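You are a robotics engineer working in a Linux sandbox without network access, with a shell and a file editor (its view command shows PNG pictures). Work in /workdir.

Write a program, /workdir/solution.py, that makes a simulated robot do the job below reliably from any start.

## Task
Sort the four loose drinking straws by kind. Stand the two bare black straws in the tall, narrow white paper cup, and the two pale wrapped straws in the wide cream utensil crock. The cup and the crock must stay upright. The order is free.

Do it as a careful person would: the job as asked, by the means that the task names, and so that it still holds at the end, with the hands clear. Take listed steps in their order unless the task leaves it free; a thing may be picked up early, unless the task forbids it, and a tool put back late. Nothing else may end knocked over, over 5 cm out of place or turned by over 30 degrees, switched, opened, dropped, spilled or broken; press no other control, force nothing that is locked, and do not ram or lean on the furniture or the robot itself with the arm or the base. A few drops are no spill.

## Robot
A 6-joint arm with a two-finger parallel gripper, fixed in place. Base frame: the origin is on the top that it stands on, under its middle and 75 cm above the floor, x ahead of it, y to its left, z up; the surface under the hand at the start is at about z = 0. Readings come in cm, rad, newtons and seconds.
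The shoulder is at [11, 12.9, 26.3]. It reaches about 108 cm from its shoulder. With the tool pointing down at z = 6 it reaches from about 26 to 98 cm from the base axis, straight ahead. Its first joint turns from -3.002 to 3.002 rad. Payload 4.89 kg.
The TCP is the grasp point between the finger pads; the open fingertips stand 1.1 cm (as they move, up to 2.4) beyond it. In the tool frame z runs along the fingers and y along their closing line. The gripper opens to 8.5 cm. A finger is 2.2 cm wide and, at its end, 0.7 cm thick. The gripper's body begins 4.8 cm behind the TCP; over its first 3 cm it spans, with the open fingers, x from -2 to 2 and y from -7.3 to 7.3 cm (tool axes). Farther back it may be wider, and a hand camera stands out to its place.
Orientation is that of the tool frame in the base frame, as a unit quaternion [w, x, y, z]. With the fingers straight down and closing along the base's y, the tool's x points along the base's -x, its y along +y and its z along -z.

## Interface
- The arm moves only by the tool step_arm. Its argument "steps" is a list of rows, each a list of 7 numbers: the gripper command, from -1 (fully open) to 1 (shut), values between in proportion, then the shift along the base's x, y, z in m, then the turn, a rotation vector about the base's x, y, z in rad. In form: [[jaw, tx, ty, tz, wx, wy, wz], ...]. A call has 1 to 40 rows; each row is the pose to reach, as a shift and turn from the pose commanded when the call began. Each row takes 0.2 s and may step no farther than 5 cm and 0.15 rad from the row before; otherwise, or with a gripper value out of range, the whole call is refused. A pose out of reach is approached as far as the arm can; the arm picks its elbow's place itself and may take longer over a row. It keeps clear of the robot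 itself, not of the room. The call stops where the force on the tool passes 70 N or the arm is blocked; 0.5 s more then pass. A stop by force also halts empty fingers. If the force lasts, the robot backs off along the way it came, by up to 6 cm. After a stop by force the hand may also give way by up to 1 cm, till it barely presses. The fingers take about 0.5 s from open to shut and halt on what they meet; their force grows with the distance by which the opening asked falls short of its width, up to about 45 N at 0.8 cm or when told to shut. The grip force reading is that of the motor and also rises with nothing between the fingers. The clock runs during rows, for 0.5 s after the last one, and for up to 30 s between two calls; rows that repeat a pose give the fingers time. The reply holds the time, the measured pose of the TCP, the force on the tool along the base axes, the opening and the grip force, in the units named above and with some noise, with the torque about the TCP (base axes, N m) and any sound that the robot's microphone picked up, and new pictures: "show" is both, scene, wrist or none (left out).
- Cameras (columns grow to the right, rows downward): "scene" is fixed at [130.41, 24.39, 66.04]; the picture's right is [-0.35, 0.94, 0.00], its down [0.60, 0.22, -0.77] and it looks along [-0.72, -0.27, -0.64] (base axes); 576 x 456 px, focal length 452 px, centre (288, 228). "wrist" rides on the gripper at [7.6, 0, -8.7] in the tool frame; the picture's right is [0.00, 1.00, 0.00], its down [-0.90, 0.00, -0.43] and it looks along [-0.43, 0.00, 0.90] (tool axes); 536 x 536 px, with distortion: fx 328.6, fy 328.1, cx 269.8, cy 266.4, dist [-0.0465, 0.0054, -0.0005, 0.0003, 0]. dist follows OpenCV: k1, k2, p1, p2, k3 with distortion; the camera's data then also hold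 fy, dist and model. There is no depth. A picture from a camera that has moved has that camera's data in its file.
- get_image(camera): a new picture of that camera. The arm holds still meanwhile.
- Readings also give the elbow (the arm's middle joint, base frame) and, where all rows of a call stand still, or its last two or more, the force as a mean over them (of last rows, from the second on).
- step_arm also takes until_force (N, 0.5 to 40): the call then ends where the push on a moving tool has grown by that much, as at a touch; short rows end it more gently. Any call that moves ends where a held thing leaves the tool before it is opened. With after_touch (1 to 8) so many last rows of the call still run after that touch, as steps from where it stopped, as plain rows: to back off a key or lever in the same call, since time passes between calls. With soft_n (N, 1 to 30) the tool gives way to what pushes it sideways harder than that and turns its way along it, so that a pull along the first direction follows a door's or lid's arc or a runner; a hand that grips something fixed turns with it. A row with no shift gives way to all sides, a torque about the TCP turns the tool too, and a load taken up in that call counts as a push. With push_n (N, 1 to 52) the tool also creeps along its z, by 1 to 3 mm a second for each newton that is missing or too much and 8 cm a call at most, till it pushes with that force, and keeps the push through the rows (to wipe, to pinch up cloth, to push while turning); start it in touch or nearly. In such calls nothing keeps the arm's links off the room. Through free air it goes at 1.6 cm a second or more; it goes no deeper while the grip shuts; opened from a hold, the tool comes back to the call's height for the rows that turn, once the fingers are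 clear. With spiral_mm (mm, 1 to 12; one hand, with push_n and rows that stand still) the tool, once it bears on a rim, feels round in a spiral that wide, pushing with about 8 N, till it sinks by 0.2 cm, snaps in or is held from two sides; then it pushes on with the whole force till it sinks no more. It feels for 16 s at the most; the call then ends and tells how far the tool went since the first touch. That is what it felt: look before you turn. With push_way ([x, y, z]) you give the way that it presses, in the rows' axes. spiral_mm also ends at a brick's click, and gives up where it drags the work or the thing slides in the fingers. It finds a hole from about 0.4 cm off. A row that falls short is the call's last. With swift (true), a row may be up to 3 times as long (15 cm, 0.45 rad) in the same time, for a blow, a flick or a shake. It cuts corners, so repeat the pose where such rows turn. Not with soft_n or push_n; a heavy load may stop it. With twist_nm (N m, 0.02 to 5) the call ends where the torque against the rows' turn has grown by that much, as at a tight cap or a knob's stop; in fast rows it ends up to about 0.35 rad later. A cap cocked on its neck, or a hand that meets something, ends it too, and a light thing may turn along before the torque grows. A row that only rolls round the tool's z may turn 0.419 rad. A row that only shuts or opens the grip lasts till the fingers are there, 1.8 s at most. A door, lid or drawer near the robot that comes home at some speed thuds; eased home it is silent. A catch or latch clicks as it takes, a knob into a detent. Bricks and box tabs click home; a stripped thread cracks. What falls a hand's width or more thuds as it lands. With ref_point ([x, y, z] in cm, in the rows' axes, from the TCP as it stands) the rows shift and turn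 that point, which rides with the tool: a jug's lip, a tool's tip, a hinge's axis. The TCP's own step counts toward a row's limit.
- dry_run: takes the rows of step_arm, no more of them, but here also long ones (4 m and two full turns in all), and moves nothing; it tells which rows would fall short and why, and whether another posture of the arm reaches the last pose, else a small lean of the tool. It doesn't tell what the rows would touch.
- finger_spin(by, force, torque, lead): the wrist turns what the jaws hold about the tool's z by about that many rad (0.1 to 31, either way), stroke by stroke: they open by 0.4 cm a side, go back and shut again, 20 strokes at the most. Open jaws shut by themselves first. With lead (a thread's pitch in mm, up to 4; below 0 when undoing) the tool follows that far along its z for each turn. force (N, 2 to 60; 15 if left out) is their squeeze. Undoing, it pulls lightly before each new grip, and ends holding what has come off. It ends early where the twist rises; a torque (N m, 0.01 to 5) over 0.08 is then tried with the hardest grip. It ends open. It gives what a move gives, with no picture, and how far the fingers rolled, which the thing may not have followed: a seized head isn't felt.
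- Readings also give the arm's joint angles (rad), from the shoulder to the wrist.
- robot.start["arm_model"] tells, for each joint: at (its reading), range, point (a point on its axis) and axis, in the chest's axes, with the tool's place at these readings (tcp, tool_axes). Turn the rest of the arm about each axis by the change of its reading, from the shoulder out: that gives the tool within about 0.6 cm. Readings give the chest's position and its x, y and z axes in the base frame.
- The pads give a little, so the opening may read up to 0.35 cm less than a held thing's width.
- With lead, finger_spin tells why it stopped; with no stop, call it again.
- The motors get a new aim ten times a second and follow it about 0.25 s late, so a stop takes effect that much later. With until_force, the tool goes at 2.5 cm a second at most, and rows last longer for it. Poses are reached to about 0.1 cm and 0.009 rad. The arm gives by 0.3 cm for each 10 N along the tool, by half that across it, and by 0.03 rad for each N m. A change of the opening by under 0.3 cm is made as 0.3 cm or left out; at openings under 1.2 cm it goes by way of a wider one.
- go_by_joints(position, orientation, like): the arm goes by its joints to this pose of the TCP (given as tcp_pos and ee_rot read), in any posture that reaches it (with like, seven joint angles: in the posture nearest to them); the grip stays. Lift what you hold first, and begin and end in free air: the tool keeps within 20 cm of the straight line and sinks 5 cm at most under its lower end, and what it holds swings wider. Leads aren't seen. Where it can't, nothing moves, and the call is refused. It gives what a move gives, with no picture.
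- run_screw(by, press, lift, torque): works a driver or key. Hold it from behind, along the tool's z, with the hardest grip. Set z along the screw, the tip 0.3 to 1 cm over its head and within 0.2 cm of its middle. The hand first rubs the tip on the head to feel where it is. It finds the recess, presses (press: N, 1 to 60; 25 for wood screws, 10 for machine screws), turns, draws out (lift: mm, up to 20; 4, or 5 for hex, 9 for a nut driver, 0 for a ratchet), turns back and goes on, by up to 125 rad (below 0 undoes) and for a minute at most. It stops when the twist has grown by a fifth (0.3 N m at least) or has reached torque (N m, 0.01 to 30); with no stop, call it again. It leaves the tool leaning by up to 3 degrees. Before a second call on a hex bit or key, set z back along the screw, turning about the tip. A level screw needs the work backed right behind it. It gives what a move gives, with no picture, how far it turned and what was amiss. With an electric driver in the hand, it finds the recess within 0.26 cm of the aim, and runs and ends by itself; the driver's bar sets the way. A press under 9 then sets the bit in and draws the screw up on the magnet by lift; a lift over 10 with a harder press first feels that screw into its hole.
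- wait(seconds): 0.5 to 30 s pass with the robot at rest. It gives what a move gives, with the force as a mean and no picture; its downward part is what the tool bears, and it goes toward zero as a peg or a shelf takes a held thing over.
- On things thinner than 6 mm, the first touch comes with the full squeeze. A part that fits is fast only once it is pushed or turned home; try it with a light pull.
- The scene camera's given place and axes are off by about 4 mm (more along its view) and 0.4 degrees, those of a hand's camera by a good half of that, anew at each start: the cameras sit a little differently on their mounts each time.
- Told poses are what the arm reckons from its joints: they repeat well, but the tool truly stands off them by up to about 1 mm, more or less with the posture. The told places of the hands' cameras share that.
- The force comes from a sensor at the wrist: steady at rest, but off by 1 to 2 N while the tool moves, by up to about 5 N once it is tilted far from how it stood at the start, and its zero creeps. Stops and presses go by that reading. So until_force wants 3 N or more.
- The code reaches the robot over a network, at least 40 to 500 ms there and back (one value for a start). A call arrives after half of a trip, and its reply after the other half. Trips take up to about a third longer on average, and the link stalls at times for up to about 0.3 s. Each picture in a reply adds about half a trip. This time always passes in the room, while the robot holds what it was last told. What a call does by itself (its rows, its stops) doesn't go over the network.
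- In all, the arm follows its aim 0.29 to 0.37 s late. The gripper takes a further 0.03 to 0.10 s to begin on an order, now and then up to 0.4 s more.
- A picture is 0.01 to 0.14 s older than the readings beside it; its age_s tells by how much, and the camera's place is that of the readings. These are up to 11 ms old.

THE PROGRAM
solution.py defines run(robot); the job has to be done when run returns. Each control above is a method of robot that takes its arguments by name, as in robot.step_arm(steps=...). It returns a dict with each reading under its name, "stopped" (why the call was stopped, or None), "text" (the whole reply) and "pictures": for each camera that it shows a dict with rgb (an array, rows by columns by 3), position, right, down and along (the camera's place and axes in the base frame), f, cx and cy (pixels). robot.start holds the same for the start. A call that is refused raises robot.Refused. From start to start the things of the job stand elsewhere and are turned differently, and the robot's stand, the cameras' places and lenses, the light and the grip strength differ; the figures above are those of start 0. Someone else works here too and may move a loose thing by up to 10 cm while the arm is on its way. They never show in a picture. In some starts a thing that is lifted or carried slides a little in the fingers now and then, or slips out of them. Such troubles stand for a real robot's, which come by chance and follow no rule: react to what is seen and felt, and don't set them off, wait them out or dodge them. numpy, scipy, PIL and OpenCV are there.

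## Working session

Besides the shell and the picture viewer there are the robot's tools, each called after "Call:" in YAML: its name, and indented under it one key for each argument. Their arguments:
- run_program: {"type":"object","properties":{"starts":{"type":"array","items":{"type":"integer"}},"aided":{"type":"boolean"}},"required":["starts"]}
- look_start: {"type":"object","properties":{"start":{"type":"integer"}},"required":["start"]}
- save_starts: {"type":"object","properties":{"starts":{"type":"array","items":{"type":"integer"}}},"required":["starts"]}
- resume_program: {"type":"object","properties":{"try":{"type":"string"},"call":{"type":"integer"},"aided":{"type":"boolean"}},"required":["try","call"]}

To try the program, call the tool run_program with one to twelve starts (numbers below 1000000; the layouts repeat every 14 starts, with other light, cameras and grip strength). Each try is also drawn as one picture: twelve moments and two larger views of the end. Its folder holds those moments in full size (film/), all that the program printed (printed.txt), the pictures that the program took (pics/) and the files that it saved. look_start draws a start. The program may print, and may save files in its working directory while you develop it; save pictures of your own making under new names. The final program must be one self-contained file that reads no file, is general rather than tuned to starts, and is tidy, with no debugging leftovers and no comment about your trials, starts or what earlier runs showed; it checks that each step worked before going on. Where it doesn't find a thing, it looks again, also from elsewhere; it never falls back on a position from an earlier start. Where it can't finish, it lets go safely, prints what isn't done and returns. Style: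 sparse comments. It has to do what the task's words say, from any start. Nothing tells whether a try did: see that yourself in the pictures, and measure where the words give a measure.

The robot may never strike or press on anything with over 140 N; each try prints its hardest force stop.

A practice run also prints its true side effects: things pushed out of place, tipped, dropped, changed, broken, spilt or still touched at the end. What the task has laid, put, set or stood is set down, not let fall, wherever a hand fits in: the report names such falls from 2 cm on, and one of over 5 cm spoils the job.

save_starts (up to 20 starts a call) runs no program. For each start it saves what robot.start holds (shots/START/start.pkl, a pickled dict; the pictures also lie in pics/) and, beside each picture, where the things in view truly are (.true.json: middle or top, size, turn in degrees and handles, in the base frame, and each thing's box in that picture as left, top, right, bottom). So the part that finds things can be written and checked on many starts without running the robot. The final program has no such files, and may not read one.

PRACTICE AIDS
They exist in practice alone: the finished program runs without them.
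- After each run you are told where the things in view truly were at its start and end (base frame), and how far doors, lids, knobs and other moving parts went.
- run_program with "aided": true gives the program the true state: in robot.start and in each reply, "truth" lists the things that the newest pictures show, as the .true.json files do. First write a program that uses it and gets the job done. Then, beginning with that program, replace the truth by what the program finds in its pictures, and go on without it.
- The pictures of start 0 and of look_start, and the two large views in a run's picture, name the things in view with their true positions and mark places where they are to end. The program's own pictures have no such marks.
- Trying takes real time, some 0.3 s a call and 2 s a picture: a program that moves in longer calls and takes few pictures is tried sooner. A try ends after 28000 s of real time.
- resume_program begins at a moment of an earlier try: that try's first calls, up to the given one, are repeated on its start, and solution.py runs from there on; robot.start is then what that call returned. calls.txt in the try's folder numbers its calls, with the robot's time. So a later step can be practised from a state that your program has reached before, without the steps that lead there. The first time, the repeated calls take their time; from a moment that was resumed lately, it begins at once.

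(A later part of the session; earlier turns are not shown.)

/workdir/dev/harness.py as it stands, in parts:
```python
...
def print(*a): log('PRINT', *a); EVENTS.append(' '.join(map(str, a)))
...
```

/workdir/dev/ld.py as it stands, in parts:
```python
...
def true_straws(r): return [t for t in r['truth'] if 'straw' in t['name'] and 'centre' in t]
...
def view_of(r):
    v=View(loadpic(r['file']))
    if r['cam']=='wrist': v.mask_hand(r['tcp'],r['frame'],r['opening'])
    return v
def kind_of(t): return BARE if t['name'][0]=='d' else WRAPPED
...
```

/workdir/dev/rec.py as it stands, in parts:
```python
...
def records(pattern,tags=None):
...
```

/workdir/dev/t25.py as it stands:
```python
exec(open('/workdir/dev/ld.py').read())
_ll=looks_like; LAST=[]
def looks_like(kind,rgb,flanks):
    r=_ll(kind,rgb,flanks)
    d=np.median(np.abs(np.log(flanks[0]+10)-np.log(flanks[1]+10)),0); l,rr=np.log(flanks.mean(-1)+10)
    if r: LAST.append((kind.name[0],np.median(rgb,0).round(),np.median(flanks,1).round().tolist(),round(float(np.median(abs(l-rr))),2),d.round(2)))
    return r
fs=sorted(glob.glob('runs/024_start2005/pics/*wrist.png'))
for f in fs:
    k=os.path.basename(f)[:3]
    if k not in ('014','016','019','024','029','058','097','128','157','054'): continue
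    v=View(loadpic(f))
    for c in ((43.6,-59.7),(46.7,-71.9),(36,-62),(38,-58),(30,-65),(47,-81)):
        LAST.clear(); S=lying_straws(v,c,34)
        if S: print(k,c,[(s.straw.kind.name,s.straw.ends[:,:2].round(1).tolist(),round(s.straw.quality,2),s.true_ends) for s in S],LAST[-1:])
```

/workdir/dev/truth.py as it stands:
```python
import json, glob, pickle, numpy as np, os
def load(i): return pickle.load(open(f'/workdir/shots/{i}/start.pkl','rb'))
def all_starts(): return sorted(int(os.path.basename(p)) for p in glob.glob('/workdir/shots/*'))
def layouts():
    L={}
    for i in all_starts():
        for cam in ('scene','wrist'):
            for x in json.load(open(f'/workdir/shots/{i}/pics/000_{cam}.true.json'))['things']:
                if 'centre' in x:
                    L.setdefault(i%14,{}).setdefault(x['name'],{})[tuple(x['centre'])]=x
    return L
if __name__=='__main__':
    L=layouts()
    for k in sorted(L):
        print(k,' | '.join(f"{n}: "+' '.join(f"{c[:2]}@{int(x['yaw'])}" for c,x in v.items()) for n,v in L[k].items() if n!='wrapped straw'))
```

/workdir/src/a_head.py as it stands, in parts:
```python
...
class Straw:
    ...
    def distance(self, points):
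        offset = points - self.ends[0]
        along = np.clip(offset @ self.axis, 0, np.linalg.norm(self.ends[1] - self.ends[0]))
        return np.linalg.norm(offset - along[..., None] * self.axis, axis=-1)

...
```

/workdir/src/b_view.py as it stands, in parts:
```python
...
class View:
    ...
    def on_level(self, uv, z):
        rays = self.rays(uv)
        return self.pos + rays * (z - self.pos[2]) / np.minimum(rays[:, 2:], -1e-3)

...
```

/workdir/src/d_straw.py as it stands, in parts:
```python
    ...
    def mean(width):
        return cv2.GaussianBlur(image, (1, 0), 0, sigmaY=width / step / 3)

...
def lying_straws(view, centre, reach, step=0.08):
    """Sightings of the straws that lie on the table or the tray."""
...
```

```bash
cd /workdir && cat src/a_head.py src/b_view.py && cat dev/ld.py && ls runs | tail -40 && ls dev
```

```text
"""Sort loose drinking straws: bare black ones into the paper cup, wrapped ones into the crock.

A straw is pinched near one end with the hand leaning along it, swung upright, lowered to the
vessel's floor and let go. Lengths are in cm, in the base frame.
"""
from dataclasses import dataclass, field

import cv2
import numpy as np
from scipy import optimize
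from scipy.spatial.transform import Rotation

UP = np.array([0.0, 0.0, 1.0])


@dataclass(frozen=True)
class Shape:
    name: str
    height: float
    rim: float
    foot: float
    mouth: float
    floor: float
    floor_radius: float


@dataclass(frozen=True)
class Kind:
    name: str
    length: float
    width: float
    pale: bool
    home: Shape

    @property
    def free(self):
        """Length from the pinch to the tip, which keeps the fingers above the vessel's rim."""
        return self.home.height + 3.4


CUP = Shape("paper cup", height=14.5, rim=4.55, foot=3.0, mouth=4.15, floor=0.6, floor_radius=2.8)
CROCK = Shape("utensil crock", height=15.8, rim=6.35, foot=6.0, mouth=5.1, floor=1.0, floor_radius=5.2)
BARE = Kind("black straw", length=21.0, width=0.6, pale=False, home=CUP)
WRAPPED = Kind("wrapped straw", length=23.5, width=0.7, pale=True, home=CROCK)
KINDS = (BARE, WRAPPED)
LYING_Z = 0.9


@dataclass(eq=False)
class Straw:
    kind: Kind
    ends: np.ndarray
    quality: float = 1.0

    @property
    def middle(self):
        return self.ends.mean(0)

    @property
    def axis(self):
        return unit(self.ends[1] - self.ends[0])

    def distance(self, points):
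        offset = points - self.ends[0]
        along = np.clip(offset @ self.axis, 0, np.linalg.norm(self.ends[1] - self.ends[0]))
        return np.linalg.norm(offset - along[..., None] * self.axis, axis=-1)

    def points(self, count):
        return np.linspace(*self.ends, count)


@dataclass(eq=False)
class Vessel:
    kind: Kind
    xy: np.ndarray = None
    straws: list = field(default_factory=list)

    @property
    def shape(self):
        return self.kind.home

    def move_to(self, xy):
        for straw in self.straws:
            straw.ends[:, :2] += xy - self.xy
        self.xy = xy

    def posts(self):
        """The vessel and the straws in it as upright posts (xy, radius, height)."""
        tops = [(point[:2], 0.5, point[2]) for straw in self.straws for point in straw.points(9)[6:]]
        return [(self.xy, self.shape.rim, self.shape.height)] + tops


def unit(v):
    return v / np.linalg.norm(v, axis=-1, keepdims=True)


def heading(angle):
    angle = np.asarray(angle, float)
    return np.stack([np.cos(angle), np.sin(angle), np.zeros_like(angle)], -1)


def bearing(v):
    return float(np.arctan2(v[1], v[0]))


def lifted(xy, z):
    return np.array([xy[0], xy[1], z], float)


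def in_reach(places):
    distance = np.linalg.norm(places[..., :2], axis=-1)
    return (distance > 22) & (distance < 120) & (places[..., 0] > -5)


def square_grid(reach, step):
    ticks = np.arange(-reach, reach + step / 2, step)
    return np.stack(np.meshgrid(ticks, ticks), -1).reshape(-1, 2)


# ---------------------------------------------------------------- pictures

def sample(image, uv):
    flat = np.asarray(uv, np.float32).reshape(-1, 2)
    count = len(flat)
    flat = np.vstack([flat, np.zeros((-count % 1024, 2), np.float32)]).reshape(-1, 1024, 2)
    out = cv2.remap(image, flat, None, cv2.INTER_LINEAR, borderMode=cv2.BORDER_REPLICATE)
    return out.reshape(-1, *image.shape[2:])[:count].reshape(*np.shape(uv)[:-1], *image.shape[2:])


class View:
    """One picture with its camera."""

    def __init__(self, picture):
        self.rgb = np.asarray(picture["rgb"], np.float32)
        self.pos = np.array(picture["position"], float)
        self.axes = np.array([picture["right"], picture["down"], picture["along"]], float)
        self.f = np.array([picture["f"], picture.get("fy", picture["f"])], float)
        self.c = np.array([picture["cx"], picture["cy"]], float)
        self.dist = np.array(picture.get("dist", np.zeros(5)), float)
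        self.size = np.array(self.rgb.shape[1::-1])
        self.white = self.rgb.min(2)
        self.clear = np.zeros(self.white.shape, np.float32)
        self.clear[2:-2, 2:-2] = 1
        self._slopes = {}

    def project(self, points):
        c = (np.asarray(points, float) - self.pos) @ self.axes.T
        depth = np.maximum(c[..., 2], 0.01)
        x, y = np.clip(c[..., 0] / depth, -2, 2), np.clip(c[..., 1] / depth, -2, 2)
        k1, k2, p1, p2, k3 = self.dist
        r2 = x * x + y * y
        gain = 1 + r2 * (k1 + r2 * (k2 + r2 * k3))
        u = x * gain + 2 * p1 * x * y + p2 * (r2 + 2 * x * x)
        v = y * gain + 2 * p2 * x * y + p1 * (r2 + 2 * y * y)
        return np.stack([u, v], -1) * self.f + self.c

    def rays(self, uv):
        matrix = np.array([[self.f[0], 0, self.c[0]], [0, self.f[1], self.c[1]], [0, 0, 1]])
        flat = cv2.undistortPoints(np.asarray(uv, float).reshape(-1, 1, 2), matrix, self.dist)
        return unit(np.c_[flat.reshape(-1, 2), np.ones(len(flat))] @ self.axes)

    def on_level(self, uv, z):
        rays = self.rays(uv)
        return self.pos + rays * (z - self.pos[2]) / np.minimum(rays[:, 2:], -1e-3)

    def shows(self, uv):
        return sample(self.clear, uv) > 0.5

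    def mask_hand(self, tcp, frame, opening):
        """Mark the part of a wrist picture that the gripper covers."""
        rows, columns = np.mgrid[:self.size[1]:4, :self.size[0]:4] + 1.5
        rays = self.rays(np.dstack([columns, rows])) @ frame
        eye = (self.pos - tcp) @ frame
        covered = np.zeros(len(rays), bool)
        for face in (1.2, 0.0, -1.2):
            hit = eye + rays * (face - eye[0]) / np.minimum(rays[:, :1], -1e-3)
            behind = 2.6 - 1.2 * (opening / 8.5) ** 2 - hit[:, 2]
            beside = np.abs(hit[:, 1]) - opening / 2
            covered |= (behind > 0) & (beside > -0.15) & (beside < 1 + behind) | (hit[:, 2] < -4.8)
        self.clear *= cv2.resize(np.float32(~covered).reshape(rows.shape), tuple(self.size.tolist()))

    def mask_vessel(self, vessel):
        """Mark the part that a vessel and the straws in it cover."""
        ring = heading(np.arange(0, 6.28, 0.3))
        shape = vessel.shape
        parts = [np.vstack([lifted(vessel.xy, 0) + shape.foot * ring,
                            lifted(vessel.xy, shape.height) + shape.rim * ring])]
        parts += [np.vstack([end + 0.8 * ring for end in straw.ends]) for straw in vessel.straws]
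        for points in parts:
            if np.all((points - self.pos) @ self.axes[2] > 3):
                cv2.fillConvexPoly(self.clear, cv2.convexHull(np.int32(self.project(points))), 0)

    def scale(self, point):
        """Pixels for each cm at a point."""
        return self.f[0] / max((point - self.pos) @ self.axes[2], 5.0)

    def slopes(self, sigma):
        """Direction in which the picture gets whiter, fading out where the edge is faint."""
        if sigma not in self._slopes:
            soft = cv2.GaussianBlur(self.white, (0, 0), sigma)
            g = np.dstack([cv2.Sobel(soft, -1, 1, 0), cv2.Sobel(soft, -1, 0, 1)]) / 8
            self._slopes[sigma] = g / (np.linalg.norm(g, axis=2, keepdims=True) + 8 / sigma)
        return self._slopes[sigma]
import sys,time,glob; sys.path.insert(0,'/workdir/dev')
from truth import *; from rec import *; from tile import tile
for _f in sorted(glob.glob('/workdir/src/*.py')): exec(compile(open(_f).read(),_f,'exec'))
def true_straws(r): return [t for t in r['truth'] if 'straw' in t['name'] and 'centre' in t]
np.set_printoptions(linewidth=200,suppress=True)
def view_of(r):
    v=View(loadpic(r['file']))
    if r['cam']=='wrist': v.mask_hand(r['tcp'],r['frame'],r['opening'])
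    return v
def kind_of(t): return BARE if t['name'][0]=='d' else WRAPPED
def draw(v,straws,S=1,col=(0,0,255)):
    im=np.ascontiguousarray((v.rgb*(0.6+0.4*v.clear[...,None])).astype(np.uint8)[:,:,::-1])
    for s in straws:
        for p in v.project(s.ends): cv2.circle(im,tuple(int(x) for x in p),5,(0,0,255) if s.kind is BARE else (255,0,0),1)
        for p in v.project(s.points(12)): cv2.circle(im,tuple(int(x) for x in p),1,(0,255,0),-1)
    return im
019_start2
019_start3
019_start5
019_start6
020_start13
020_start14
020_start15
020_start16
020_start24
020_start36
020_start37
020_start4
020_start7
020_start8
021_start4
022_start4
023_start1005
023_start112
023_start113
023_start122
023_start123456
023_start124
023_start2010
023_start30017
023_start45678
023_start500003
023_start777777
023_start999998
024_start2000
024_start2001
024_start2002
024_start2003
024_start2004
024_start2005
024_start2006
024_start2007
024_start2008
024_start2009
024_start2011
024_start2012
c_old.py
cam0.py
cand0.pkl
cand1.pkl
exp1.py
exp2.py
exp3.py
exp4.py
good_024.py
harness.py
ld.py
lib0.py
m_s0.png
m_s1.png
m_w0.png
m_w1.png
mont.py
peek.py
rake.py
rec.py
resume.py
sab1.py
sab2.py
sab3.py
show.py
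slid.py
t.png
t1.py
t10.py
t11.py
t12.py
t13.py
t14.py
t15.py
t16.py
t17.py
t18.py
t19.py
t2.py
t20.py
t21.py
t22.py
t23.py
t24.py
t25.py
t3.py
t4.py
t5.py
t6.py
t7.py
t8.py
t9.py
tile.py
truth.py
u.png
```

```bash
cd /workdir && cat src/e_plan.py src/g_moves.py && cat runs/024_start2005/printed.txt && ls runs/024_start2005 runs/024_start2005/pics | head -60
```

```text
# ---------------------------------------------------------------- arm geometry and paths

def tool_frame(azimuth, tilt):
    """Fingers down with the camera on the side of the azimuth, then pointed that way by tilt."""
    ahead = heading(azimuth)
    z = np.sin(tilt) * ahead - np.cos(tilt) * UP
    x = np.cos(tilt) * ahead + np.sin(tilt) * UP
    return np.column_stack([x, np.cross(z, x), z])


def triad(first, second):
    normal = unit(np.cross(first, second))
    return np.column_stack([first, normal, np.cross(first, normal)])


def chain(a, b, count, radius):
    """Spheres (x, y, z, r) from a to b; a and b may hold many poses."""
    a, b = np.broadcast_arrays(np.asarray(a, float), np.asarray(b, float))
    centres = a[..., None, :] + (b - a)[..., None, :] * np.linspace(0, 1, count)[:, None]
    return np.concatenate([centres, np.full(centres.shape[:-1] + (1,), radius)], -1)


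def sphere_gap(a, b):
    gap = np.linalg.norm(a[..., :, None, :3] - b[..., None, :, :3], axis=-1)
    return (gap - a[..., :, None, 3] - b[..., None, :, 3]).min((-1, -2))


def post_gap(spheres, xy, radius, height):
    beside = np.linalg.norm(spheres[..., :2] - xy, axis=-1) - radius
    above = spheres[..., 2] - height
    outside = np.hypot(np.maximum(beside, 0), np.maximum(above, 0))
    return (outside + np.minimum(np.maximum(beside, above), 0) - spheres[..., 3]).min(-1)


class Body:
    """Kinematics of the arm with its elbow up, and its bulk as spheres."""

    HAND = np.vstack([chain([0, 0, -26], [0, 0, -11], 5, 4.7), chain([0, -4.5, -5], [0, 4.5, -5], 5, 2.4),
                      chain([4.5, 0, -11], [7.8, 0, -10], 2, 2.8)])
    FINGERS = np.vstack([chain([0, side, -2], [0, side, 1.2], 3, 1.3) for side in (-1.4, 1.4)])
    STAND = np.array([[-12, -22, -50], [16.5, 13.5, 10.5]])
    POLE = np.array([-8.0, -17.0])

    def __init__(self, start):
        model = start["arm_model"]
        points = np.array(model["point"]) + start["chest position"]
        side = np.array(model["axis"][1])

        def span(a, b):
            return np.linalg.norm(np.cross(points[b] - points[a], side))

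        self.base = lifted(points[0], points[1][2])
        self.upper, self.fore = span(1, 3), span(3, 4)
        self.offset = (points[5] - points[0]) @ side
        self.knuckle = abs((points[6] - points[5]) @ model["axis"][5])
        self.hand = (np.add(model["tcp"], start["chest position"]) - points[5]) @ model["axis"][6]
        self.limits = np.delete(np.array(model["range"]), 2, 0)

    def links(self, q):
        q = np.asarray(q, float)
        s = [q[..., i, None] for i in range(6)]
        out = heading(q[..., 0])
        side = np.cross(UP, out)
        elbow = self.base + self.upper * (np.sin(s[1]) * out + np.cos(s[1]) * UP)
        wrist = elbow + self.fore * (np.sin(s[1] + s[2]) * out + np.cos(s[1] + s[2]) * UP)
        pitch = s[1] + s[2] - s[3]
        neck = np.cos(pitch) * out - np.sin(pitch) * UP
        z = np.cos(s[4]) * side + np.sin(s[4]) * np.cross(side, neck)
        x = -np.cos(s[5]) * neck - np.sin(s[5]) * np.cross(z, neck)
        tcp = wrist + self.offset * side + self.knuckle * neck + self.hand * z
        return side, elbow, wrist, neck, tcp, np.stack([x, np.cross(z, x), z], -1)

    def pose(self, q):
        return self.links(q)[4:]

    def solve(self, tcp, frame):
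        """Joint angles for a pose, or None where it is out of reach or close to a singular posture."""
        x, z = frame[:, 0], frame[:, 2]
        centre = tcp - self.hand * z - self.base
        radius = np.hypot(centre[0], centre[1])
        if radius < self.offset + 6:
            return None
        q1 = bearing(centre) - np.arcsin(self.offset / radius)
        out, side = heading(q1), heading(q1 + np.pi / 2)
        if abs(z @ side) > 0.93:
            return None
        neck = unit(np.cross(z, side))
        wrist = centre - self.knuckle * neck
        ahead, above = wrist @ out, wrist[2]
        bend = (ahead ** 2 + above ** 2 - self.upper ** 2 - self.fore ** 2) / (2 * self.upper * self.fore)
        if abs(bend) > 0.96:
            return None
        q3 = np.arccos(bend)
        q2 = np.arctan2(ahead, above) - np.arctan2(self.fore * np.sin(q3), self.upper + self.fore * bend)
        q = np.array([q1, q2, q3, q2 + q3 - np.arctan2(-neck[2], neck @ out), np.arccos(z @ side),
                      np.arctan2(-x @ np.cross(z, neck), -x @ neck)])
        return q if self.slack(q) > 0.03 else None

    def slack(self, q):
        return min(np.min(q - self.limits[:, 0]), np.min(self.limits[:, 1] - q))

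    def spheres(self, q, load=None):
        side, elbow, wrist, neck, tcp, frame = self.links(q)

        def ride(spheres):
            centres = tcp[..., None, :] + spheres[:, :3] @ np.swapaxes(frame, -1, -2)
            return np.concatenate([centres, spheres[:, 3:] + 0 * centres[..., :1]], -1)

        bend = wrist + self.offset * side
        upper = chain(self.base + self.offset * side, elbow + self.offset * side, 8, 6.0)
        fore = chain(elbow, wrist, 10, 4.6)
        knuckles = np.concatenate([chain(wrist - 2.5 * side, bend, 5, 4.6),
                                   chain(bend - 2 * neck, bend + self.knuckle * neck, 4, 4.6)], -2)
        tips = ride(self.FINGERS if load is None else np.vstack([self.FINGERS, load]))
        return upper, fore, knuckles, ride(self.HAND), tips

    def post_clearance(self, q, posts, load=None):
        """Least gap to upright posts (xy, radius, height)."""
        everything = np.concatenate(self.spheres(q, load), -2)
        return min([post_gap(everything, *post).min() for post in posts], default=np.inf)

    def clearance(self, q, posts, load=None):
        """Least gap to the table, the stand, the arm itself and the posts."""
        upper, fore, knuckles, hand, tips = self.spheres(q, load)
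        bulk = np.concatenate([fore, knuckles, hand], -2)
        outer = np.concatenate([bulk[..., 4:, :], tips], -2)
        beyond = np.maximum(np.maximum(self.STAND[0] - outer[..., :3], outer[..., :3] - self.STAND[1]), 0)
        gaps = [bulk[..., 2] - bulk[..., 3],
                np.linalg.norm(beyond, axis=-1) - outer[..., 3],
                post_gap(outer, self.base[:2], 7.5, self.base[2] + 7),
                post_gap(np.concatenate([upper, bulk, tips], -2), self.POLE, 4.0, 150.0),
                sphere_gap(np.concatenate([hand, tips], -2), upper) - 2.0,
                sphere_gap(knuckles, upper) - 0.5,
                sphere_gap(np.concatenate([hand[..., 3:, :], tips], -2), fore) + 1.5]
        return min(self.post_clearance(q, posts, load), *map(np.min, gaps))

    @staticmethod
    def swing(a, b):
        count = int(np.abs(b - a).max() / 0.03) + 2
        return a + (b - a) * np.linspace(0, 1, count)[:, None]

    def glide(self, a, b, point):
        """From posture a to b with a point of the hand on a straight line, or None."""
        tcp, frames = self.pose(self.swing(a, b))
        line = np.linspace(tcp[0] + frames[0] @ point, tcp[-1] + frames[-1] @ point, len(tcp))
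        path = [self.solve(p - frame @ point, frame) for p, frame in zip(line, frames)]
        if any(q is None for q in path) or np.abs(np.diff(path, axis=0)).max() > 0.12:
            return None

    def raised(self, q, height):
        tcp, frame = self.pose(q)
        if tcp[2] >= height:
            return q
        inward = unit(lifted(self.base - tcp, 0))
        for back in (0, 5, 10, 20):
            higher = self.solve(lifted(tcp, height) + back * inward, frame)
            if higher is not None and np.abs(higher - q).max() < 1.5:
                return higher
        return q

    def route(self, a, b, posts, load=None):
        """Joint path from a to b that keeps clear of everything known, or None."""
        point = np.zeros(3) if load is None else load[:, :3].mean(0)
        wanted = min(3.0, self.clearance(np.array([a, b]), posts, load) - 0.3)
        ends = np.vstack([self.FINGERS] if load is None else [self.FINGERS, load])[:, :3]

        def lowest(q):
            tcp, frame = self.pose(q)
            return (tcp[:, 2:] + frame[:, 2] @ ends.T).min()

        floor = min(12.0, lowest(np.array([a, b])) - 0.3)
        options = [[a, b]] + [[a, self.raised(a, z), self.raised(b, z), b] for z in (15, 22, 30, 38, 46, 55)]
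        for turn in (a[0], b[0], (a[0] + b[0]) / 2):
            tucked = np.array([turn, -0.1, 1.65, 1.55, np.pi / 2, (a[5] + b[5]) / 2])
            options.append([a, self.raised(a, 35), tucked, self.raised(b, 35), b])
        for straight in (True, False):
            for stops in options:
                legs = [self.glide(p, q, point) if straight else self.swing(p, q) for p, q in zip(stops, stops[1:])]
                if any(leg is None for leg in legs):
                    continue
                path = np.vstack(legs)
                if lowest(path) >= floor and self.clearance(path, posts, load) >= wanted:
                    return path
        return None


# ---------------------------------------------------------------- choosing how to look, grasp and place

FINGERTIP = np.array([-1.1, 0.0, 2.33])
HOVER = 8.0
TILT_COSTS = {47: 0.0, 44: 0.45, 53: 0.9, 36: 6.0, 28: 9.0}


def spheres_of(straw):
    return None if straw is None else chain(*straw.ends, 12, 0.6)


def plan_look(arm, target, posts, held, turn):
    """Posture that shows a point from above; turn asks for a view from one side."""
    height = 50.0 if held is None else 57.0
    for aside in (turn, turn + 0.6, turn - 0.6):
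        outward = bearing(target - arm.body.base) + aside
        for slant in np.radians((16, -16, 24, 32, 40, 48) if turn else (0, 8, -8, 16, -16, 24, 32, 40, 48)):
            frame = tool_frame(outward + np.pi, np.radians(10) - slant)
            eye = lifted(target, height) - heading(outward) * (height - target[2]) * np.tan(slant)
            q = arm.body.solve(eye - frame @ arm.camera, frame)
            if q is not None and arm.body.clearance(q, posts, spheres_of(held)) > 3:
                return q
    return None


@dataclass
class Grasp:
    """A pinch on a straw whose second end is the free tip; tcp has the fingertips on the ground under it."""
    straw: Straw
    pinch: np.ndarray
    tcp: np.ndarray
    frame: np.ndarray
    hover: np.ndarray
    cost: float


def plan_grasp(arm, straw, posts, neighbours, failed):
    kind, options = straw.kind, []
    for ends in (straw.ends, straw.ends[::-1]):
        aimed = Straw(kind, ends)
        pinch = ends[1] - aimed.axis * kind.free
        room = min([other.distance(pinch) for other in neighbours], default=9.0)
        drawback = 2 * max(0.0, 3 - room) + 4 * sum(np.linalg.norm(pinch - point) < 3 for point in failed)
        for tilt, skew in [(tilt, skew) for tilt in TILT_COSTS for skew in (0, 3, -3, 6, -6, 9, -9)]:
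            frame = tool_frame(bearing(aimed.axis) + np.radians(skew), np.radians(tilt))
            tcp = pinch - UP * kind.width / 2 - frame @ FINGERTIP
            low, hover = (arm.body.solve(tcp + UP * z, frame) for z in (0, HOVER))
            if low is None or hover is None or np.abs(low - hover).max() > 1:
                continue
            postures = np.array([low, hover])
            gap = arm.body.clearance(postures, posts)
            if gap > 1.5:
                cost = drawback + TILT_COSTS[tilt] + 0.25 * abs(skew) + 0.6 * max(0.0, 4 - gap)
                cost += 0.1 * max(0.0, 12 - arm.body.post_clearance(postures, posts))
                cost += 0.15 * np.abs(hover - arm.joints).sum()
                options.append(Grasp(aimed, pinch, tcp, frame, hover, cost))
    return min(options, key=lambda grasp: grasp.cost, default=None)


@dataclass
class Placing:
    """The hand's pose with the straw's tip on the vessel's floor, and a posture that shows the mouth."""
    tcp: np.ndarray
    frame: np.ndarray
    survey: np.ndarray
    cost: float


def plan_placings(arm, held, vessel, other_posts):
    """Ways to stand the held straw so that it rests just short of the rim, best first."""
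    body, shape, tip = arm.body, vessel.shape, held.ends[1]
    outward = bearing(lifted(vessel.xy, 0) - body.base)
    mouth = lifted(vessel.xy, shape.height)
    options = []
    for swing in np.radians(np.arange(-120, 121, 20)):
        for twist in np.radians((0, 45, -45, 90, -90, 135, -135)):
            lean = heading(outward + swing + twist)
            foot = lifted(vessel.xy, shape.floor) + 0.25 * shape.floor_radius * lean
            down = unit(foot - mouth - (shape.mouth - 0.95) * lean)
            frame = triad(down, heading(outward + swing)) @ triad(held.axis, UP).T
            tcp = foot - frame @ tip
            over = tcp + UP * (shape.height + 2 - shape.floor)
            eye, sight = over + 2 * UP + frame @ arm.camera, frame @ unit(np.array([-0.05, 0.0, 1.0]))
            survey = over + 2 * UP + mouth - eye - sight * (shape.height - eye[2]) / sight[2]
            stops = [survey, (survey + over) / 2, over, (over + tcp) / 2, tcp, tcp - 10 * frame[:, 2]]
            postures = [body.solve(stop, frame) for stop in stops]
            if any(q is None for q in postures) or np.abs(np.diff(postures, axis=0)).max() > 0.8:
                continue
            postures = np.array(postures)
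            gap = body.clearance(postures, other_posts)
            snug = body.post_clearance(postures, vessel.posts())
            swept = np.vstack([stop + held.points(20) @ frame.T for stop in np.linspace(survey, over, 8)]
                              + [np.linspace(foot - 18 * down, foot, 16) + UP * z for z in (0, 4)])
            apart = min([straw.distance(swept).min() for straw in vessel.straws], default=9.0)
            if gap > 2 and snug > 0.5:
                cost = max(0.0, 6 - gap) + max(0.0, 1.5 - snug) + 4 * max(0.0, 0.9 - apart) + abs(twist)
                cost += abs(swing + twist - (0.7 if vessel.straws else -0.7)) * 0.5 + 0.3 * abs(swing)
                options.append(Placing(tcp, frame, postures[0], cost))
    return sorted(options, key=lambda placing: placing.cost)


def sweep_spots(near):
    """Points that cover the table within reach, nearest first."""
    spots = [radius * heading(angle) for radius, count in ((42, 5), (68, 7), (94, 8))
             for angle in np.linspace(-1.4, 1.4, count)]
    return sorted(spots, key=lambda spot: np.linalg.norm(spot[:2] - near[:2]))
the black straw isn't where it was
the fingers closed to 0.0 cm, not on one black straw
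the black straw isn't where it was
the black straw isn't where it was
the fingers closed to 0.0 cm, not on one black straw
Done: two black straws stand in the cup and two wrapped straws in the crock.
runs/024_start2005:
calls.txt
film
film.png
pics
printed.txt
solution.py

runs/024_start2005/pics:
000_scene.json
000_scene.png
000_wrist.json
000_wrist.png
001_scene.json
001_scene.png
003_wrist.json
003_wrist.png
004_scene.json
004_scene.png
008_wrist.json
008_wrist.png
009_scene.json
009_scene.png
011_wrist.json
011_wrist.png
014_wrist.json
014_wrist.png
016_wrist.json
016_wrist.png
019_wrist.json
019_wrist.png
020_scene.json
020_scene.png
023_scene.json
023_scene.png
024_wrist.json
024_wrist.png
029_wrist.json
029_wrist.png
033_wrist.json
033_wrist.png
035_wrist.json
035_wrist.png
038_wrist.json
038_wrist.png
042_wrist.json
042_wrist.png
045_wrist.json
045_wrist.png
048_wrist.json
048_wrist.png
049_scene.json
049_scene.png
052_wrist.json
052_wrist.png
054_wrist.json
054_wrist.png
055_scene.json
055_scene.png
057_scene.json
```

View /workdir/runs/024_start2005/film.png

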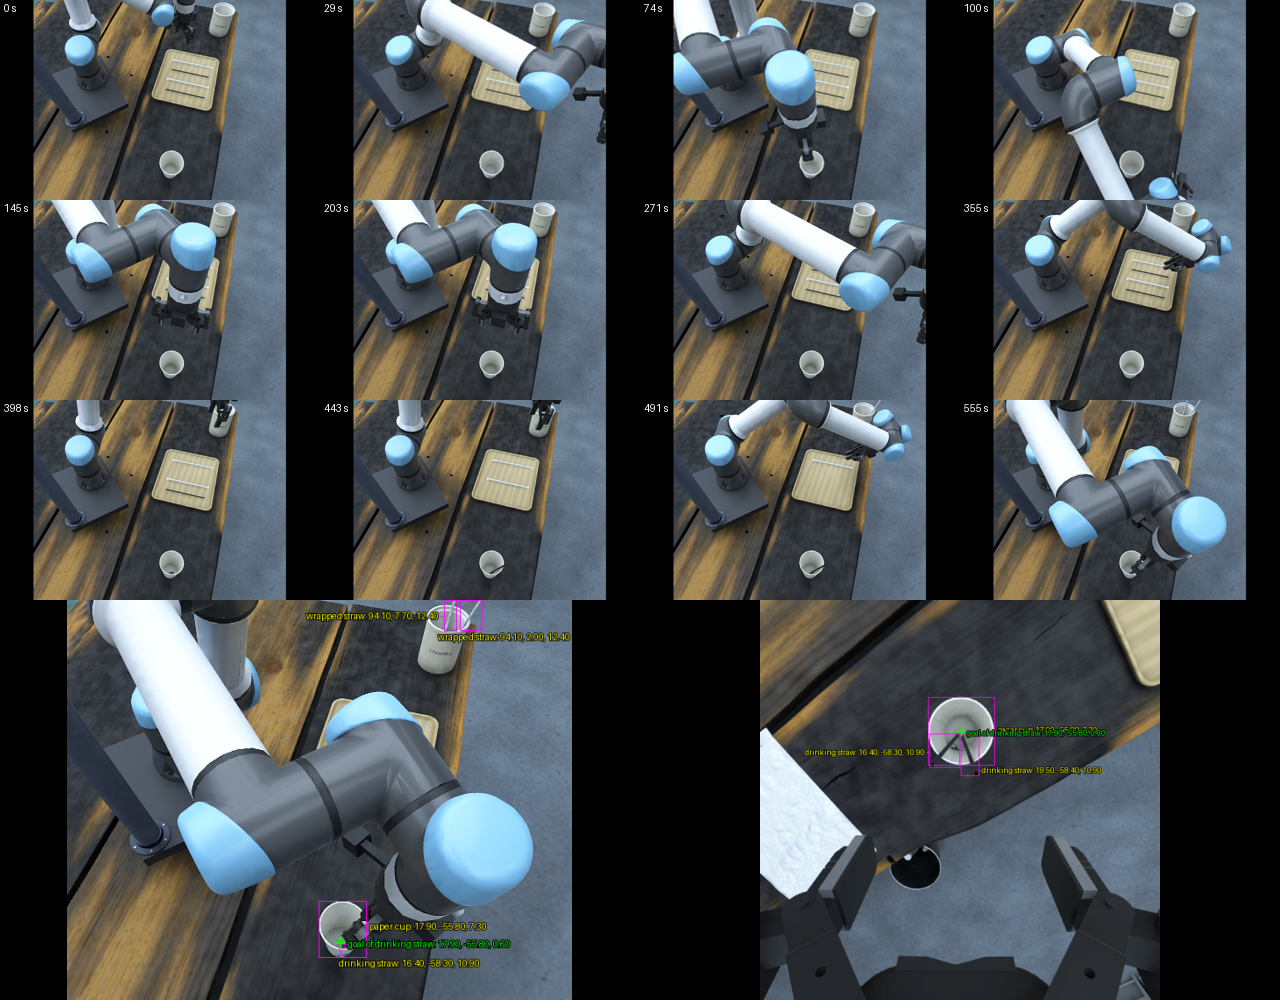

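```bash
cd /workdir && cat dev/rec.py dev/truth.py dev/tile.py src/f_arm.py && python3 dev/t25.py; ls shots | wc -l
```

```text
import glob,pickle,os,json,cv2,numpy as np
def loadpic(path):
    p=json.load(open(path[:-4]+'.json')); p['rgb']=cv2.imread(path)[:,:,::-1].copy(); return p
def records(pattern,tags=None):
    for d in sorted(glob.glob('/workdir/runs/'+pattern)):
        if not os.path.exists(d+'/rec.pkl'): continue
        R=pickle.load(open(d+'/rec.pkl','rb'))
        fs=[f for f in sorted(glob.glob(d+'/pics/*.png')) if not os.path.basename(f).startswith('000_')]
        if len(fs)!=len(R): print('mismatch',d,len(fs),len(R)); continue
        for r,f in zip(R,fs):
            r['file']=f; r['name']=os.path.basename(d)+'/'+os.path.basename(f)[:3]
            if tags is None or r['tag'] in tags: yield r
import json, glob, pickle, numpy as np, os
def load(i): return pickle.load(open(f'/workdir/shots/{i}/start.pkl','rb'))
def all_starts(): return sorted(int(os.path.basename(p)) for p in glob.glob('/workdir/shots/*'))
def layouts():
    L={}
    for i in all_starts():
        for cam in ('scene','wrist'):
            for x in json.load(open(f'/workdir/shots/{i}/pics/000_{cam}.true.json'))['things']:
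                if 'centre' in x:
                    L.setdefault(i%14,{}).setdefault(x['name'],{})[tuple(x['centre'])]=x
    return L
if __name__=='__main__':
    L=layouts()
    for k in sorted(L):
        print(k,' | '.join(f"{n}: "+' '.join(f"{c[:2]}@{int(x['yaw'])}" for c,x in v.items()) for n,v in L[k].items() if n!='wrapped straw'))
import sys, cv2, numpy as np, os
def tile(ims,out,cols=3,scale=1.0,labels=None):
    ims=[cv2.resize(i,None,fx=scale,fy=scale,interpolation=cv2.INTER_AREA) if scale!=1 else i.copy() for i in ims]
    if labels:
        for i,l in zip(ims,labels): cv2.putText(i,str(l),(3,16),0,0.55,(0,255,255),1,cv2.LINE_AA)
    h=max(i.shape[0] for i in ims); w=max(i.shape[1] for i in ims)
    ims=[cv2.copyMakeBorder(i,0,h-i.shape[0],0,w-i.shape[1],0) for i in ims]
    while len(ims)%cols: ims.append(ims[0]*0)
    cv2.imwrite(out,np.vstack([np.hstack(ims[i:i+cols]) for i in range(0,len(ims),cols)]))
if __name__=='__main__':
    out,cols,scale=sys.argv[1],int(sys.argv[2]),float(sys.argv[3]); fs=sys.argv[4:]
    tile([cv2.imread(f) for f in fs],out,cols,scale,[os.path.basename(f)[:-4] for f in fs])


# ---------------------------------------------------------------- driving the arm

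class Setback(Exception):
    """A step did not work out; the job goes on from a fresh look."""


class Arm:
    def __init__(self, robot):
        self.robot = robot
        self.body = Body(robot.start)
        self.state = robot.start
        self.jaw = -1.0
        self.camera = (robot.start["pictures"]["wrist"]["position"] - self.tcp) @ self.frame

    @property
    def tcp(self):
        return np.array(self.state["tcp_pos"], float)

    @property
    def frame(self):
        return Rotation.from_quat(np.roll(self.state["ee_rot"], -1)).as_matrix()

    @property
    def joints(self):
        return np.delete(np.array(self.state["joint angles"], float), 2)

    @property
    def opening(self):
        return self.state["opening"]

    def send(self, poses, **options):
        """Run through poses; returns why the arm stopped, or None."""
        tcp, frame = self.tcp, self.frame
        for first in range(0, len(poses), 25):
            batch = poses[first:first + 25]
            rows = [np.r_[self.jaw, (p - tcp) / 100, Rotation.from_matrix(r @ frame.T).as_rotvec()].tolist()
                    for p, r in batch]
            self.state = self.robot.step_arm(steps=rows, **options)
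            if self.state["stopped"]:
                return self.state["stopped"]
            tcp, frame = batch[-1]
            if np.linalg.norm(self.tcp - tcp) > 1.5:
                raise Setback("the arm fell short of its aim")
        return None

    def follow(self, path):
        """Drive along a joint path, gently at its two ends."""
        tcp, frames = self.body.pose(path)
        turns = Rotation.from_matrix(frames[1:] @ np.swapaxes(frames[:-1], 1, 2)).magnitude()
        cost = np.max([np.linalg.norm(np.diff(tcp, axis=0), axis=1) / 3.8, turns / 0.115,
                       np.abs(np.diff(path, axis=0)).max(1) / 0.14], 0)
        along = np.r_[0, np.cumsum(cost + 1e-6)]
        count = int(along[-1]) + 3
        speed = np.minimum(1.0, np.minimum(np.arange(count) + 1, np.arange(count, 0, -1)) / 3)
        marks = np.cumsum(speed) / speed.sum() * along[-1]
        rows = np.column_stack([np.interp(marks, along, column) for column in path.T])
        return self.send(list(zip(*self.body.pose(np.vstack([rows, rows[-1]])))))

    def slide(self, tcp, frame=None, step=2.0, **options):
        """Straight move; returns why the arm stopped, or None."""
        start, facing = self.tcp, self.frame
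        frame = facing if frame is None else frame
        turn = Rotation.from_matrix(frame @ facing.T).as_rotvec()
        count = int(max(np.linalg.norm(tcp - start) / step, np.linalg.norm(turn) / 0.06)) + 1
        shares = np.r_[np.arange(1, count + 1) / count, 1.0]
        return self.send([(start + (tcp - start) * s, Rotation.from_rotvec(turn * s).as_matrix() @ facing)
                          for s in shares], **options)

    def set_jaw(self, width):
        self.jaw = float(np.clip(1 - 2 * width / 8.5, -1, 1))

    def grip(self, width):
        self.set_jaw(width)
        self.send([(self.tcp, self.frame)] * 4)

    def look(self, camera):
        view = View(self.robot.get_image(camera=camera)["pictures"][camera])
        if camera == "wrist":
            view.mask_hand(self.tcp, self.frame, self.opening)
        return view
019 (47, -81) [('black straw', [[31.2, -69.6], [40.6, -60.7]], 0.96, [True, False])] [('b', array([35., 38., 43.], dtype=float32), [[88.0, 103.0, 119.0], [59.0, 64.0, 71.0]], 0.45, array([0.37, 0.45, 0.5 ], dtype=float32))]
058 (43.6, -59.7) [('black straw', [[52.3, -33.1], [39.5, -20.6]], 1.0, [True, False])] [('b', array([60., 67., 73.], dtype=float32), [[152.0, 164.0, 182.0], [94.0, 111.0, 129.0]], 0.37, array([0.41, 0.38, 0.37], dtype=float32))]
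058 (46.7, -71.9) [('black straw', [[28.5, -72.1], [45.9, -55.5]], 0.91, [True, True])] [('b', array([59., 63., 70.], dtype=float32), [[99.0, 109.0, 121.0], [94.0, 111.0, 128.0]], 0.33, array([0.29, 0.34, 0.37], dtype=float32))]
058 (36, -62) [('black straw', [[28.5, -72.1], [45.4, -56.1]], 0.92, [True, True])] [('b', array([33., 36., 41.], dtype=float32), [[95.0, 111.0, 130.0], [62.0, 68.0, 75.0]], 0.43, array([0.36, 0.43, 0.49], dtype=float32))]
058 (38, -58) [('black straw', [[52.3, -33.2], [39.5, -20.7]], 1.0, [True, False]), ('black straw', [[29.8, -71.1], [46.0, -55.3]], 0.92, [True, True])] [('b', array([31., 34., 39.], dtype=float32), [[96.0, 112.0, 131.0], [63.0, 68.0, 75.0]], 0.43, array([0.36, 0.43, 0.48], dtype=float32))]
058 (30, -65) [('black straw', [[28.5, -72.1], [45.9, -55.5]], 0.91, [True, True])] [('b', array([60., 67., 73.], dtype=float32), [[154.0, 167.0, 184.0], [95.0, 111.0, 129.0]], 0.37, array([0.43, 0.37, 0.38], dtype=float32))]
128 (43.6, -59.7) [('black straw', [[48.9, -41.6], [33.4, -26.6]], 1.0, [True, False])] [('b', array([34., 38., 42.], dtype=float32), [[87.0, 102.0, 119.0], [58.0, 63.0, 70.0]], 0.43, array([0.36, 0.43, 0.48], dtype=float32))]
128 (38, -58) [('black straw', [[48.8, -41.6], [33.5, -26.6]], 1.0, [True, False])] [('b', array([33., 36., 40.], dtype=float32), [[88.0, 104.0, 121.0], [59.0, 64.0, 71.0]], 0.43, array([0.36, 0.44, 0.48], dtype=float32))]
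128 (30, -65) [('black straw', [[49.1, -41.6], [33.4, -26.8]], 1.0, [True, False])] [('b', array([54., 58., 64.], dtype=float32), [[142.0, 156.0, 170.0], [85.0, 100.0, 116.0]], 0.42, array([0.47, 0.43, 0.38], dtype=float32))]
157 (43.6, -59.7) [('black straw', [[28.4, -72.1], [45.8, -55.6]], 0.91, [True, True])] [('b', array([55., 60., 67.], dtype=float32), [[153.0, 168.0, 184.0], [91.0, 106.0, 124.0]], 0.4, array([0.46, 0.4 , 0.4 ], dtype=float32))]
157 (46.7, -71.9) [('black straw', [[29.8, -71.0], [45.8, -55.4]], 0.93, [True, True])] [('b', array([30., 33., 37.], dtype=float32), [[91.0, 107.0, 124.0], [61.0, 66.0, 72.0]], 0.42, array([0.35, 0.43, 0.48], dtype=float32))]
157 (36, -62) [('black straw', [[28.5, -72.1], [45.8, -55.4]], 0.93, [True, True])] [('b', array([30., 34., 37.], dtype=float32), [[91.0, 107.0, 124.0], [60.0, 66.0, 73.0]], 0.43, array([0.36, 0.43, 0.48], dtype=float32))]
157 (38, -58) [('black straw', [[49.9, -30.8], [39.7, -20.9]], 0.98, [True, False]), ('black straw', [[28.5, -72.1], [45.8, -55.6]], 0.92, [True, True])] [('b', array([31., 34., 39.], dtype=float32), [[91.0, 107.0, 124.0], [60.0, 65.0, 72.0]], 0.43, array([0.36, 0.43, 0.48], dtype=float32))]
157 (30, -65) [('black straw', [[28.4, -72.2], [45.8, -55.6]], 0.91, [True, True])] [('b', array([55., 59., 66.], dtype=float32), [[144.0, 158.0, 174.0], [91.0, 106.0, 124.0]], 0.38, array([0.4 , 0.38, 0.4 ], dtype=float32))]
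157 (47, -81) [('black straw', [[28.4, -72.1], [43.2, -58.3]], 0.95, [True, True])] [('b', array([31., 35., 38.], dtype=float32), [[90.0, 106.0, 123.0], [61.0, 66.0, 73.0]], 0.42, array([0.35, 0.42, 0.48], dtype=float32))]
60
```

```bash
cd /workdir && cat dev/harness.py && ls runs/*/rec.pkl | wc -l && nproc && python3 - <<'E'
exec(open('/workdir/dev/ld.py').read())
from collections import Counter
R=list(records('02[0-3]_*'))+list(records('019_*'))
print(Counter((r['tag'],r['cam']) for r in R))
r=[r for r in R if r.get('truth')][0]
print({k:(v if k!='truth' else v[:3]) for k,v in r.items()})
E
```

```text
# ================================================================ dev harness
import pickle, traceback, inspect as _inspect, builtins
LOG = open('log.txt', 'w'); REC = []; EVENTS = []
def log(*a): builtins.print(*a, file=LOG, flush=True)
def print(*a): log('PRINT', *a); EVENTS.append(' '.join(map(str, a)))
_seen = {}
def _look(self, camera):
    r = self.robot.get_image(camera=camera); tag = _inspect.stack()[1].function
    if tag == 'look_down': tag += ':' + _inspect.stack()[2].function
    REC.append(dict(tag=tag, cam=camera, truth=r.get('truth', []), tcp=self.tcp, frame=self.frame, opening=self.opening))
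    log(f"t{self.state['time_s']:.0f} look#{len(REC)} {camera} {tag} tcp {self.tcp.round(1)} open {self.opening}")
    for t in r.get('truth', []):
        if 'centre' in t and t['name'] in (CUP.name, CROCK.name, 'bamboo tray'):
            c = np.array(t['centre']); o = _seen.setdefault(t['name'], c)
            if np.linalg.norm(c - o) > 0.5: print('TRUE MOVE', t['name'], o, c); _seen[t['name']] = c
    job = JOB[0]
    if job.held is not None and camera == 'wrist':
        for t in r.get('truth', []):
            if 'straw' in t['name'] and 'centre' in t:
                d = (np.array(t['centre']) - self.tcp) @ self.frame - job.held.middle
                if np.linalg.norm(d) < 4:
                    log('     held off', d.round(2))
                    if np.linalg.norm(d) > 0.8 and tag == 'lower': print('HELD OFF', d.round(2))
    view = View(r['pictures'][camera])
    if camera == 'wrist': view.mask_hand(self.tcp, self.frame, self.opening)
    return view
Arm.look = _look
def _wrap(name, fmt):
    f = globals()[name]
    def g(*a, **k):
        r = f(*a, **k); log('    ', name, fmt(a, r)); return r
    globals()[name] = g
_wrap('vessel_near', lambda a, r: f"{a[1].name} {np.round(a[2], 1)} -> {np.round(r[0], 1)} {r[1]:.2f}")
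_wrap('vessels_anywhere', lambda a, r: f"{a[1].name} " + ' '.join(f"{np.round(x, 0)}{s:.2f}" for x, s in r[:4]))
_wrap('standing_straws', lambda a, r: [(s.ends.round(1).tolist(), round(s.quality, 2)) for s in r])
_wrap('lying_straws', lambda a, r: [(s.straw.kind.name[0], s.straw.middle[:2].round(1).tolist(), round(s.straw.quality, 2), sum(s.true_ends)) for s in r])
_wrap('plan_grasp', lambda a, r: r and f"pinch {r.pinch.round(2)} cost {r.cost:.1f} q {r.hover.round(2)}")
_wrap('plan_placings', lambda a, r: r and f"n {len(r)} cost {r[0].cost:.1f} z {r[0].frame[:, 2].round(2)}")
_wrap('held_tip', lambda a, r: None if r is None else round(float(np.linalg.norm(r - a[1].ends[1])), 2))
_ct = Job.check_tip
def check_tip(self, view):
    h = self.held; r = _ct(self, view)
    if not r: print('tip', 'unseen' if h is self.held else (self.held.ends[1] - h.ends[1]).round(1))
    return r
Job.check_tip = check_tip
_feel = Job.feel
def feel(self, tcp, frame, step):
    r = _feel(self, tcp, frame, step); log('     feel', r, 'left', (self.arm.tcp - tcp).round(2), self.arm.state['ft_force']); return r
Job.feel = feel
_send = Arm.send
def send(self, poses, **o):
    r = _send(self, poses, **o)
    if not r:
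        e = np.linalg.norm(self.tcp - poses[-1][0])
        if e > 0.3: log('     residual', round(e, 2))
    elif 'until_force' not in o: log('     stopped', r, self.state['text'][:300])
    return r
Arm.send = send
JOB = []
def run(robot):
    JOB.append(Job(robot))
    try:
        SABOTAGE(JOB[0])
        JOB[0].run()
    except Exception:
        print(traceback.format_exc())
    finally:
        pickle.dump(REC, open('rec.pkl', 'wb'))
        builtins.print(' | '.join(e[:400] if e.startswith('Trace') else e[:70] for e in EVENTS).replace("Done: two black straws stand in the cup and two wrapped straws in the ", "DONE"))
def SABOTAGE(job): pass
100
2
mismatch /workdir/runs/022_start4 21 20
Counter({('watch_vessels', 'scene'): 287, ('look_down:search', 'wrist'): 262, ('look_down:find_vessel', 'wrist'): 252, ('approach', 'wrist'): 185, ('line_up', 'wrist'): 147, ('pick', 'wrist'): 135, ('lower', 'wrist'): 111, ('vessel_spots', 'scene'): 60, ('scene_leads', 'scene'): 35, ('look_down:inspect', 'wrist'): 18})
{'tag': 'vessel_spots', 'cam': 'scene', 'truth': [{'name': 'drinking straw', 'centre': [53.5, -44.5, 0.9], 'size': [21.0, 0.6, 0.6], 'yaw': -180.0, 'tilt': 0, 'foot_top_z': [0.6, 1.2]}, {'name': 'paper cup', 'top': [38.3, -74.1, 0.6], 'size': [4.2, 4.2], 'yaw': 120.0}, {'name': 'drinking straw', 'centre': [53.5, -30.5, 0.9], 'size': [21.0, 0.6, 0.6], 'yaw': -180.0, 'tilt': 0, 'foot_top_z': [0.6, 1.2]}], 'tcp': array([ 30.8 , -51.05,  22.56]), 'frame': array([[-0.999998, -0.002   ,  0.      ],
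       [-0.002   ,  0.999998,  0.      ],
       [-0.      ,  0.      , -1.      ]]), 'opening': 8.53, 'file': '/workdir/runs/020_start13/pics/001_scene.png', 'name': '020_start13/001'}
```

```bash
cd /workdir && cat > dev/t26.py <<'E'
exec(open('/workdir/dev/ld.py').read())
import pickle
from multiprocessing import Pool
cv2.setNumThreads(1)
_ll=looks_like; _tr=trace; LAST={}
def looks_like(kind,rgb,flanks):
    l,r=np.log(flanks+10); a,b=np.log(flanks.mean(-1)+10)
    LAST['f']=dict(grey=float(np.median(abs(a-b))),ch=np.median(abs(l-r),0),hue=float(np.median(abs((l[:,2]-l[:,0])-(r[:,2]-r[:,0])))),core=np.median(rgb,0),fl=np.median(flanks,1))
    return _ll(kind,rgb,flanks)
def trace(view,guess,play=0.8):
    s=_tr(view,guess,play)
    if s is not None: s.info=LAST['f']
    return s
def one(r):
    v=view_of(r)
    if r['cam']=='scene': S=lying_straws(v,(55,0),68,0.15)
    else:
        c=v.on_level([[268,268]],0.9)[0]
        S=lying_straws(v,c,30)
    out=[]
    T=true_straws(r)
    for s in S:
        ok=any(kind_of(t) is s.straw.kind and s.straw.distance(np.array(t['centre']))<1.5 for t in T)
        out.append(dict(name=r['name'],cam=r['cam'],tag=r['tag'],pale=s.straw.kind.pale,ok=ok,q=s.straw.quality,te=s.true_ends,mid=s.straw.middle,**s.info))
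    return out
if __name__=='__main__':
    R=[r for r in records('*',('look_down:search','line_up')) if r.get('truth')]
    print(len(R)); R=R[::max(1,len(R)//420)]
    t=time.time()
    with Pool(2) as p: O=sum(p.map(one,R,4),[])
    pickle.dump(O,open('/workdir/dev/t26.pkl','wb')); print(len(R),len(O),time.time()-t)
E
timeout 570 python3 dev/t26.py
```

```text
mismatch /workdir/runs/022_start4 21 20
695
695 1079 217.71002054214478
```

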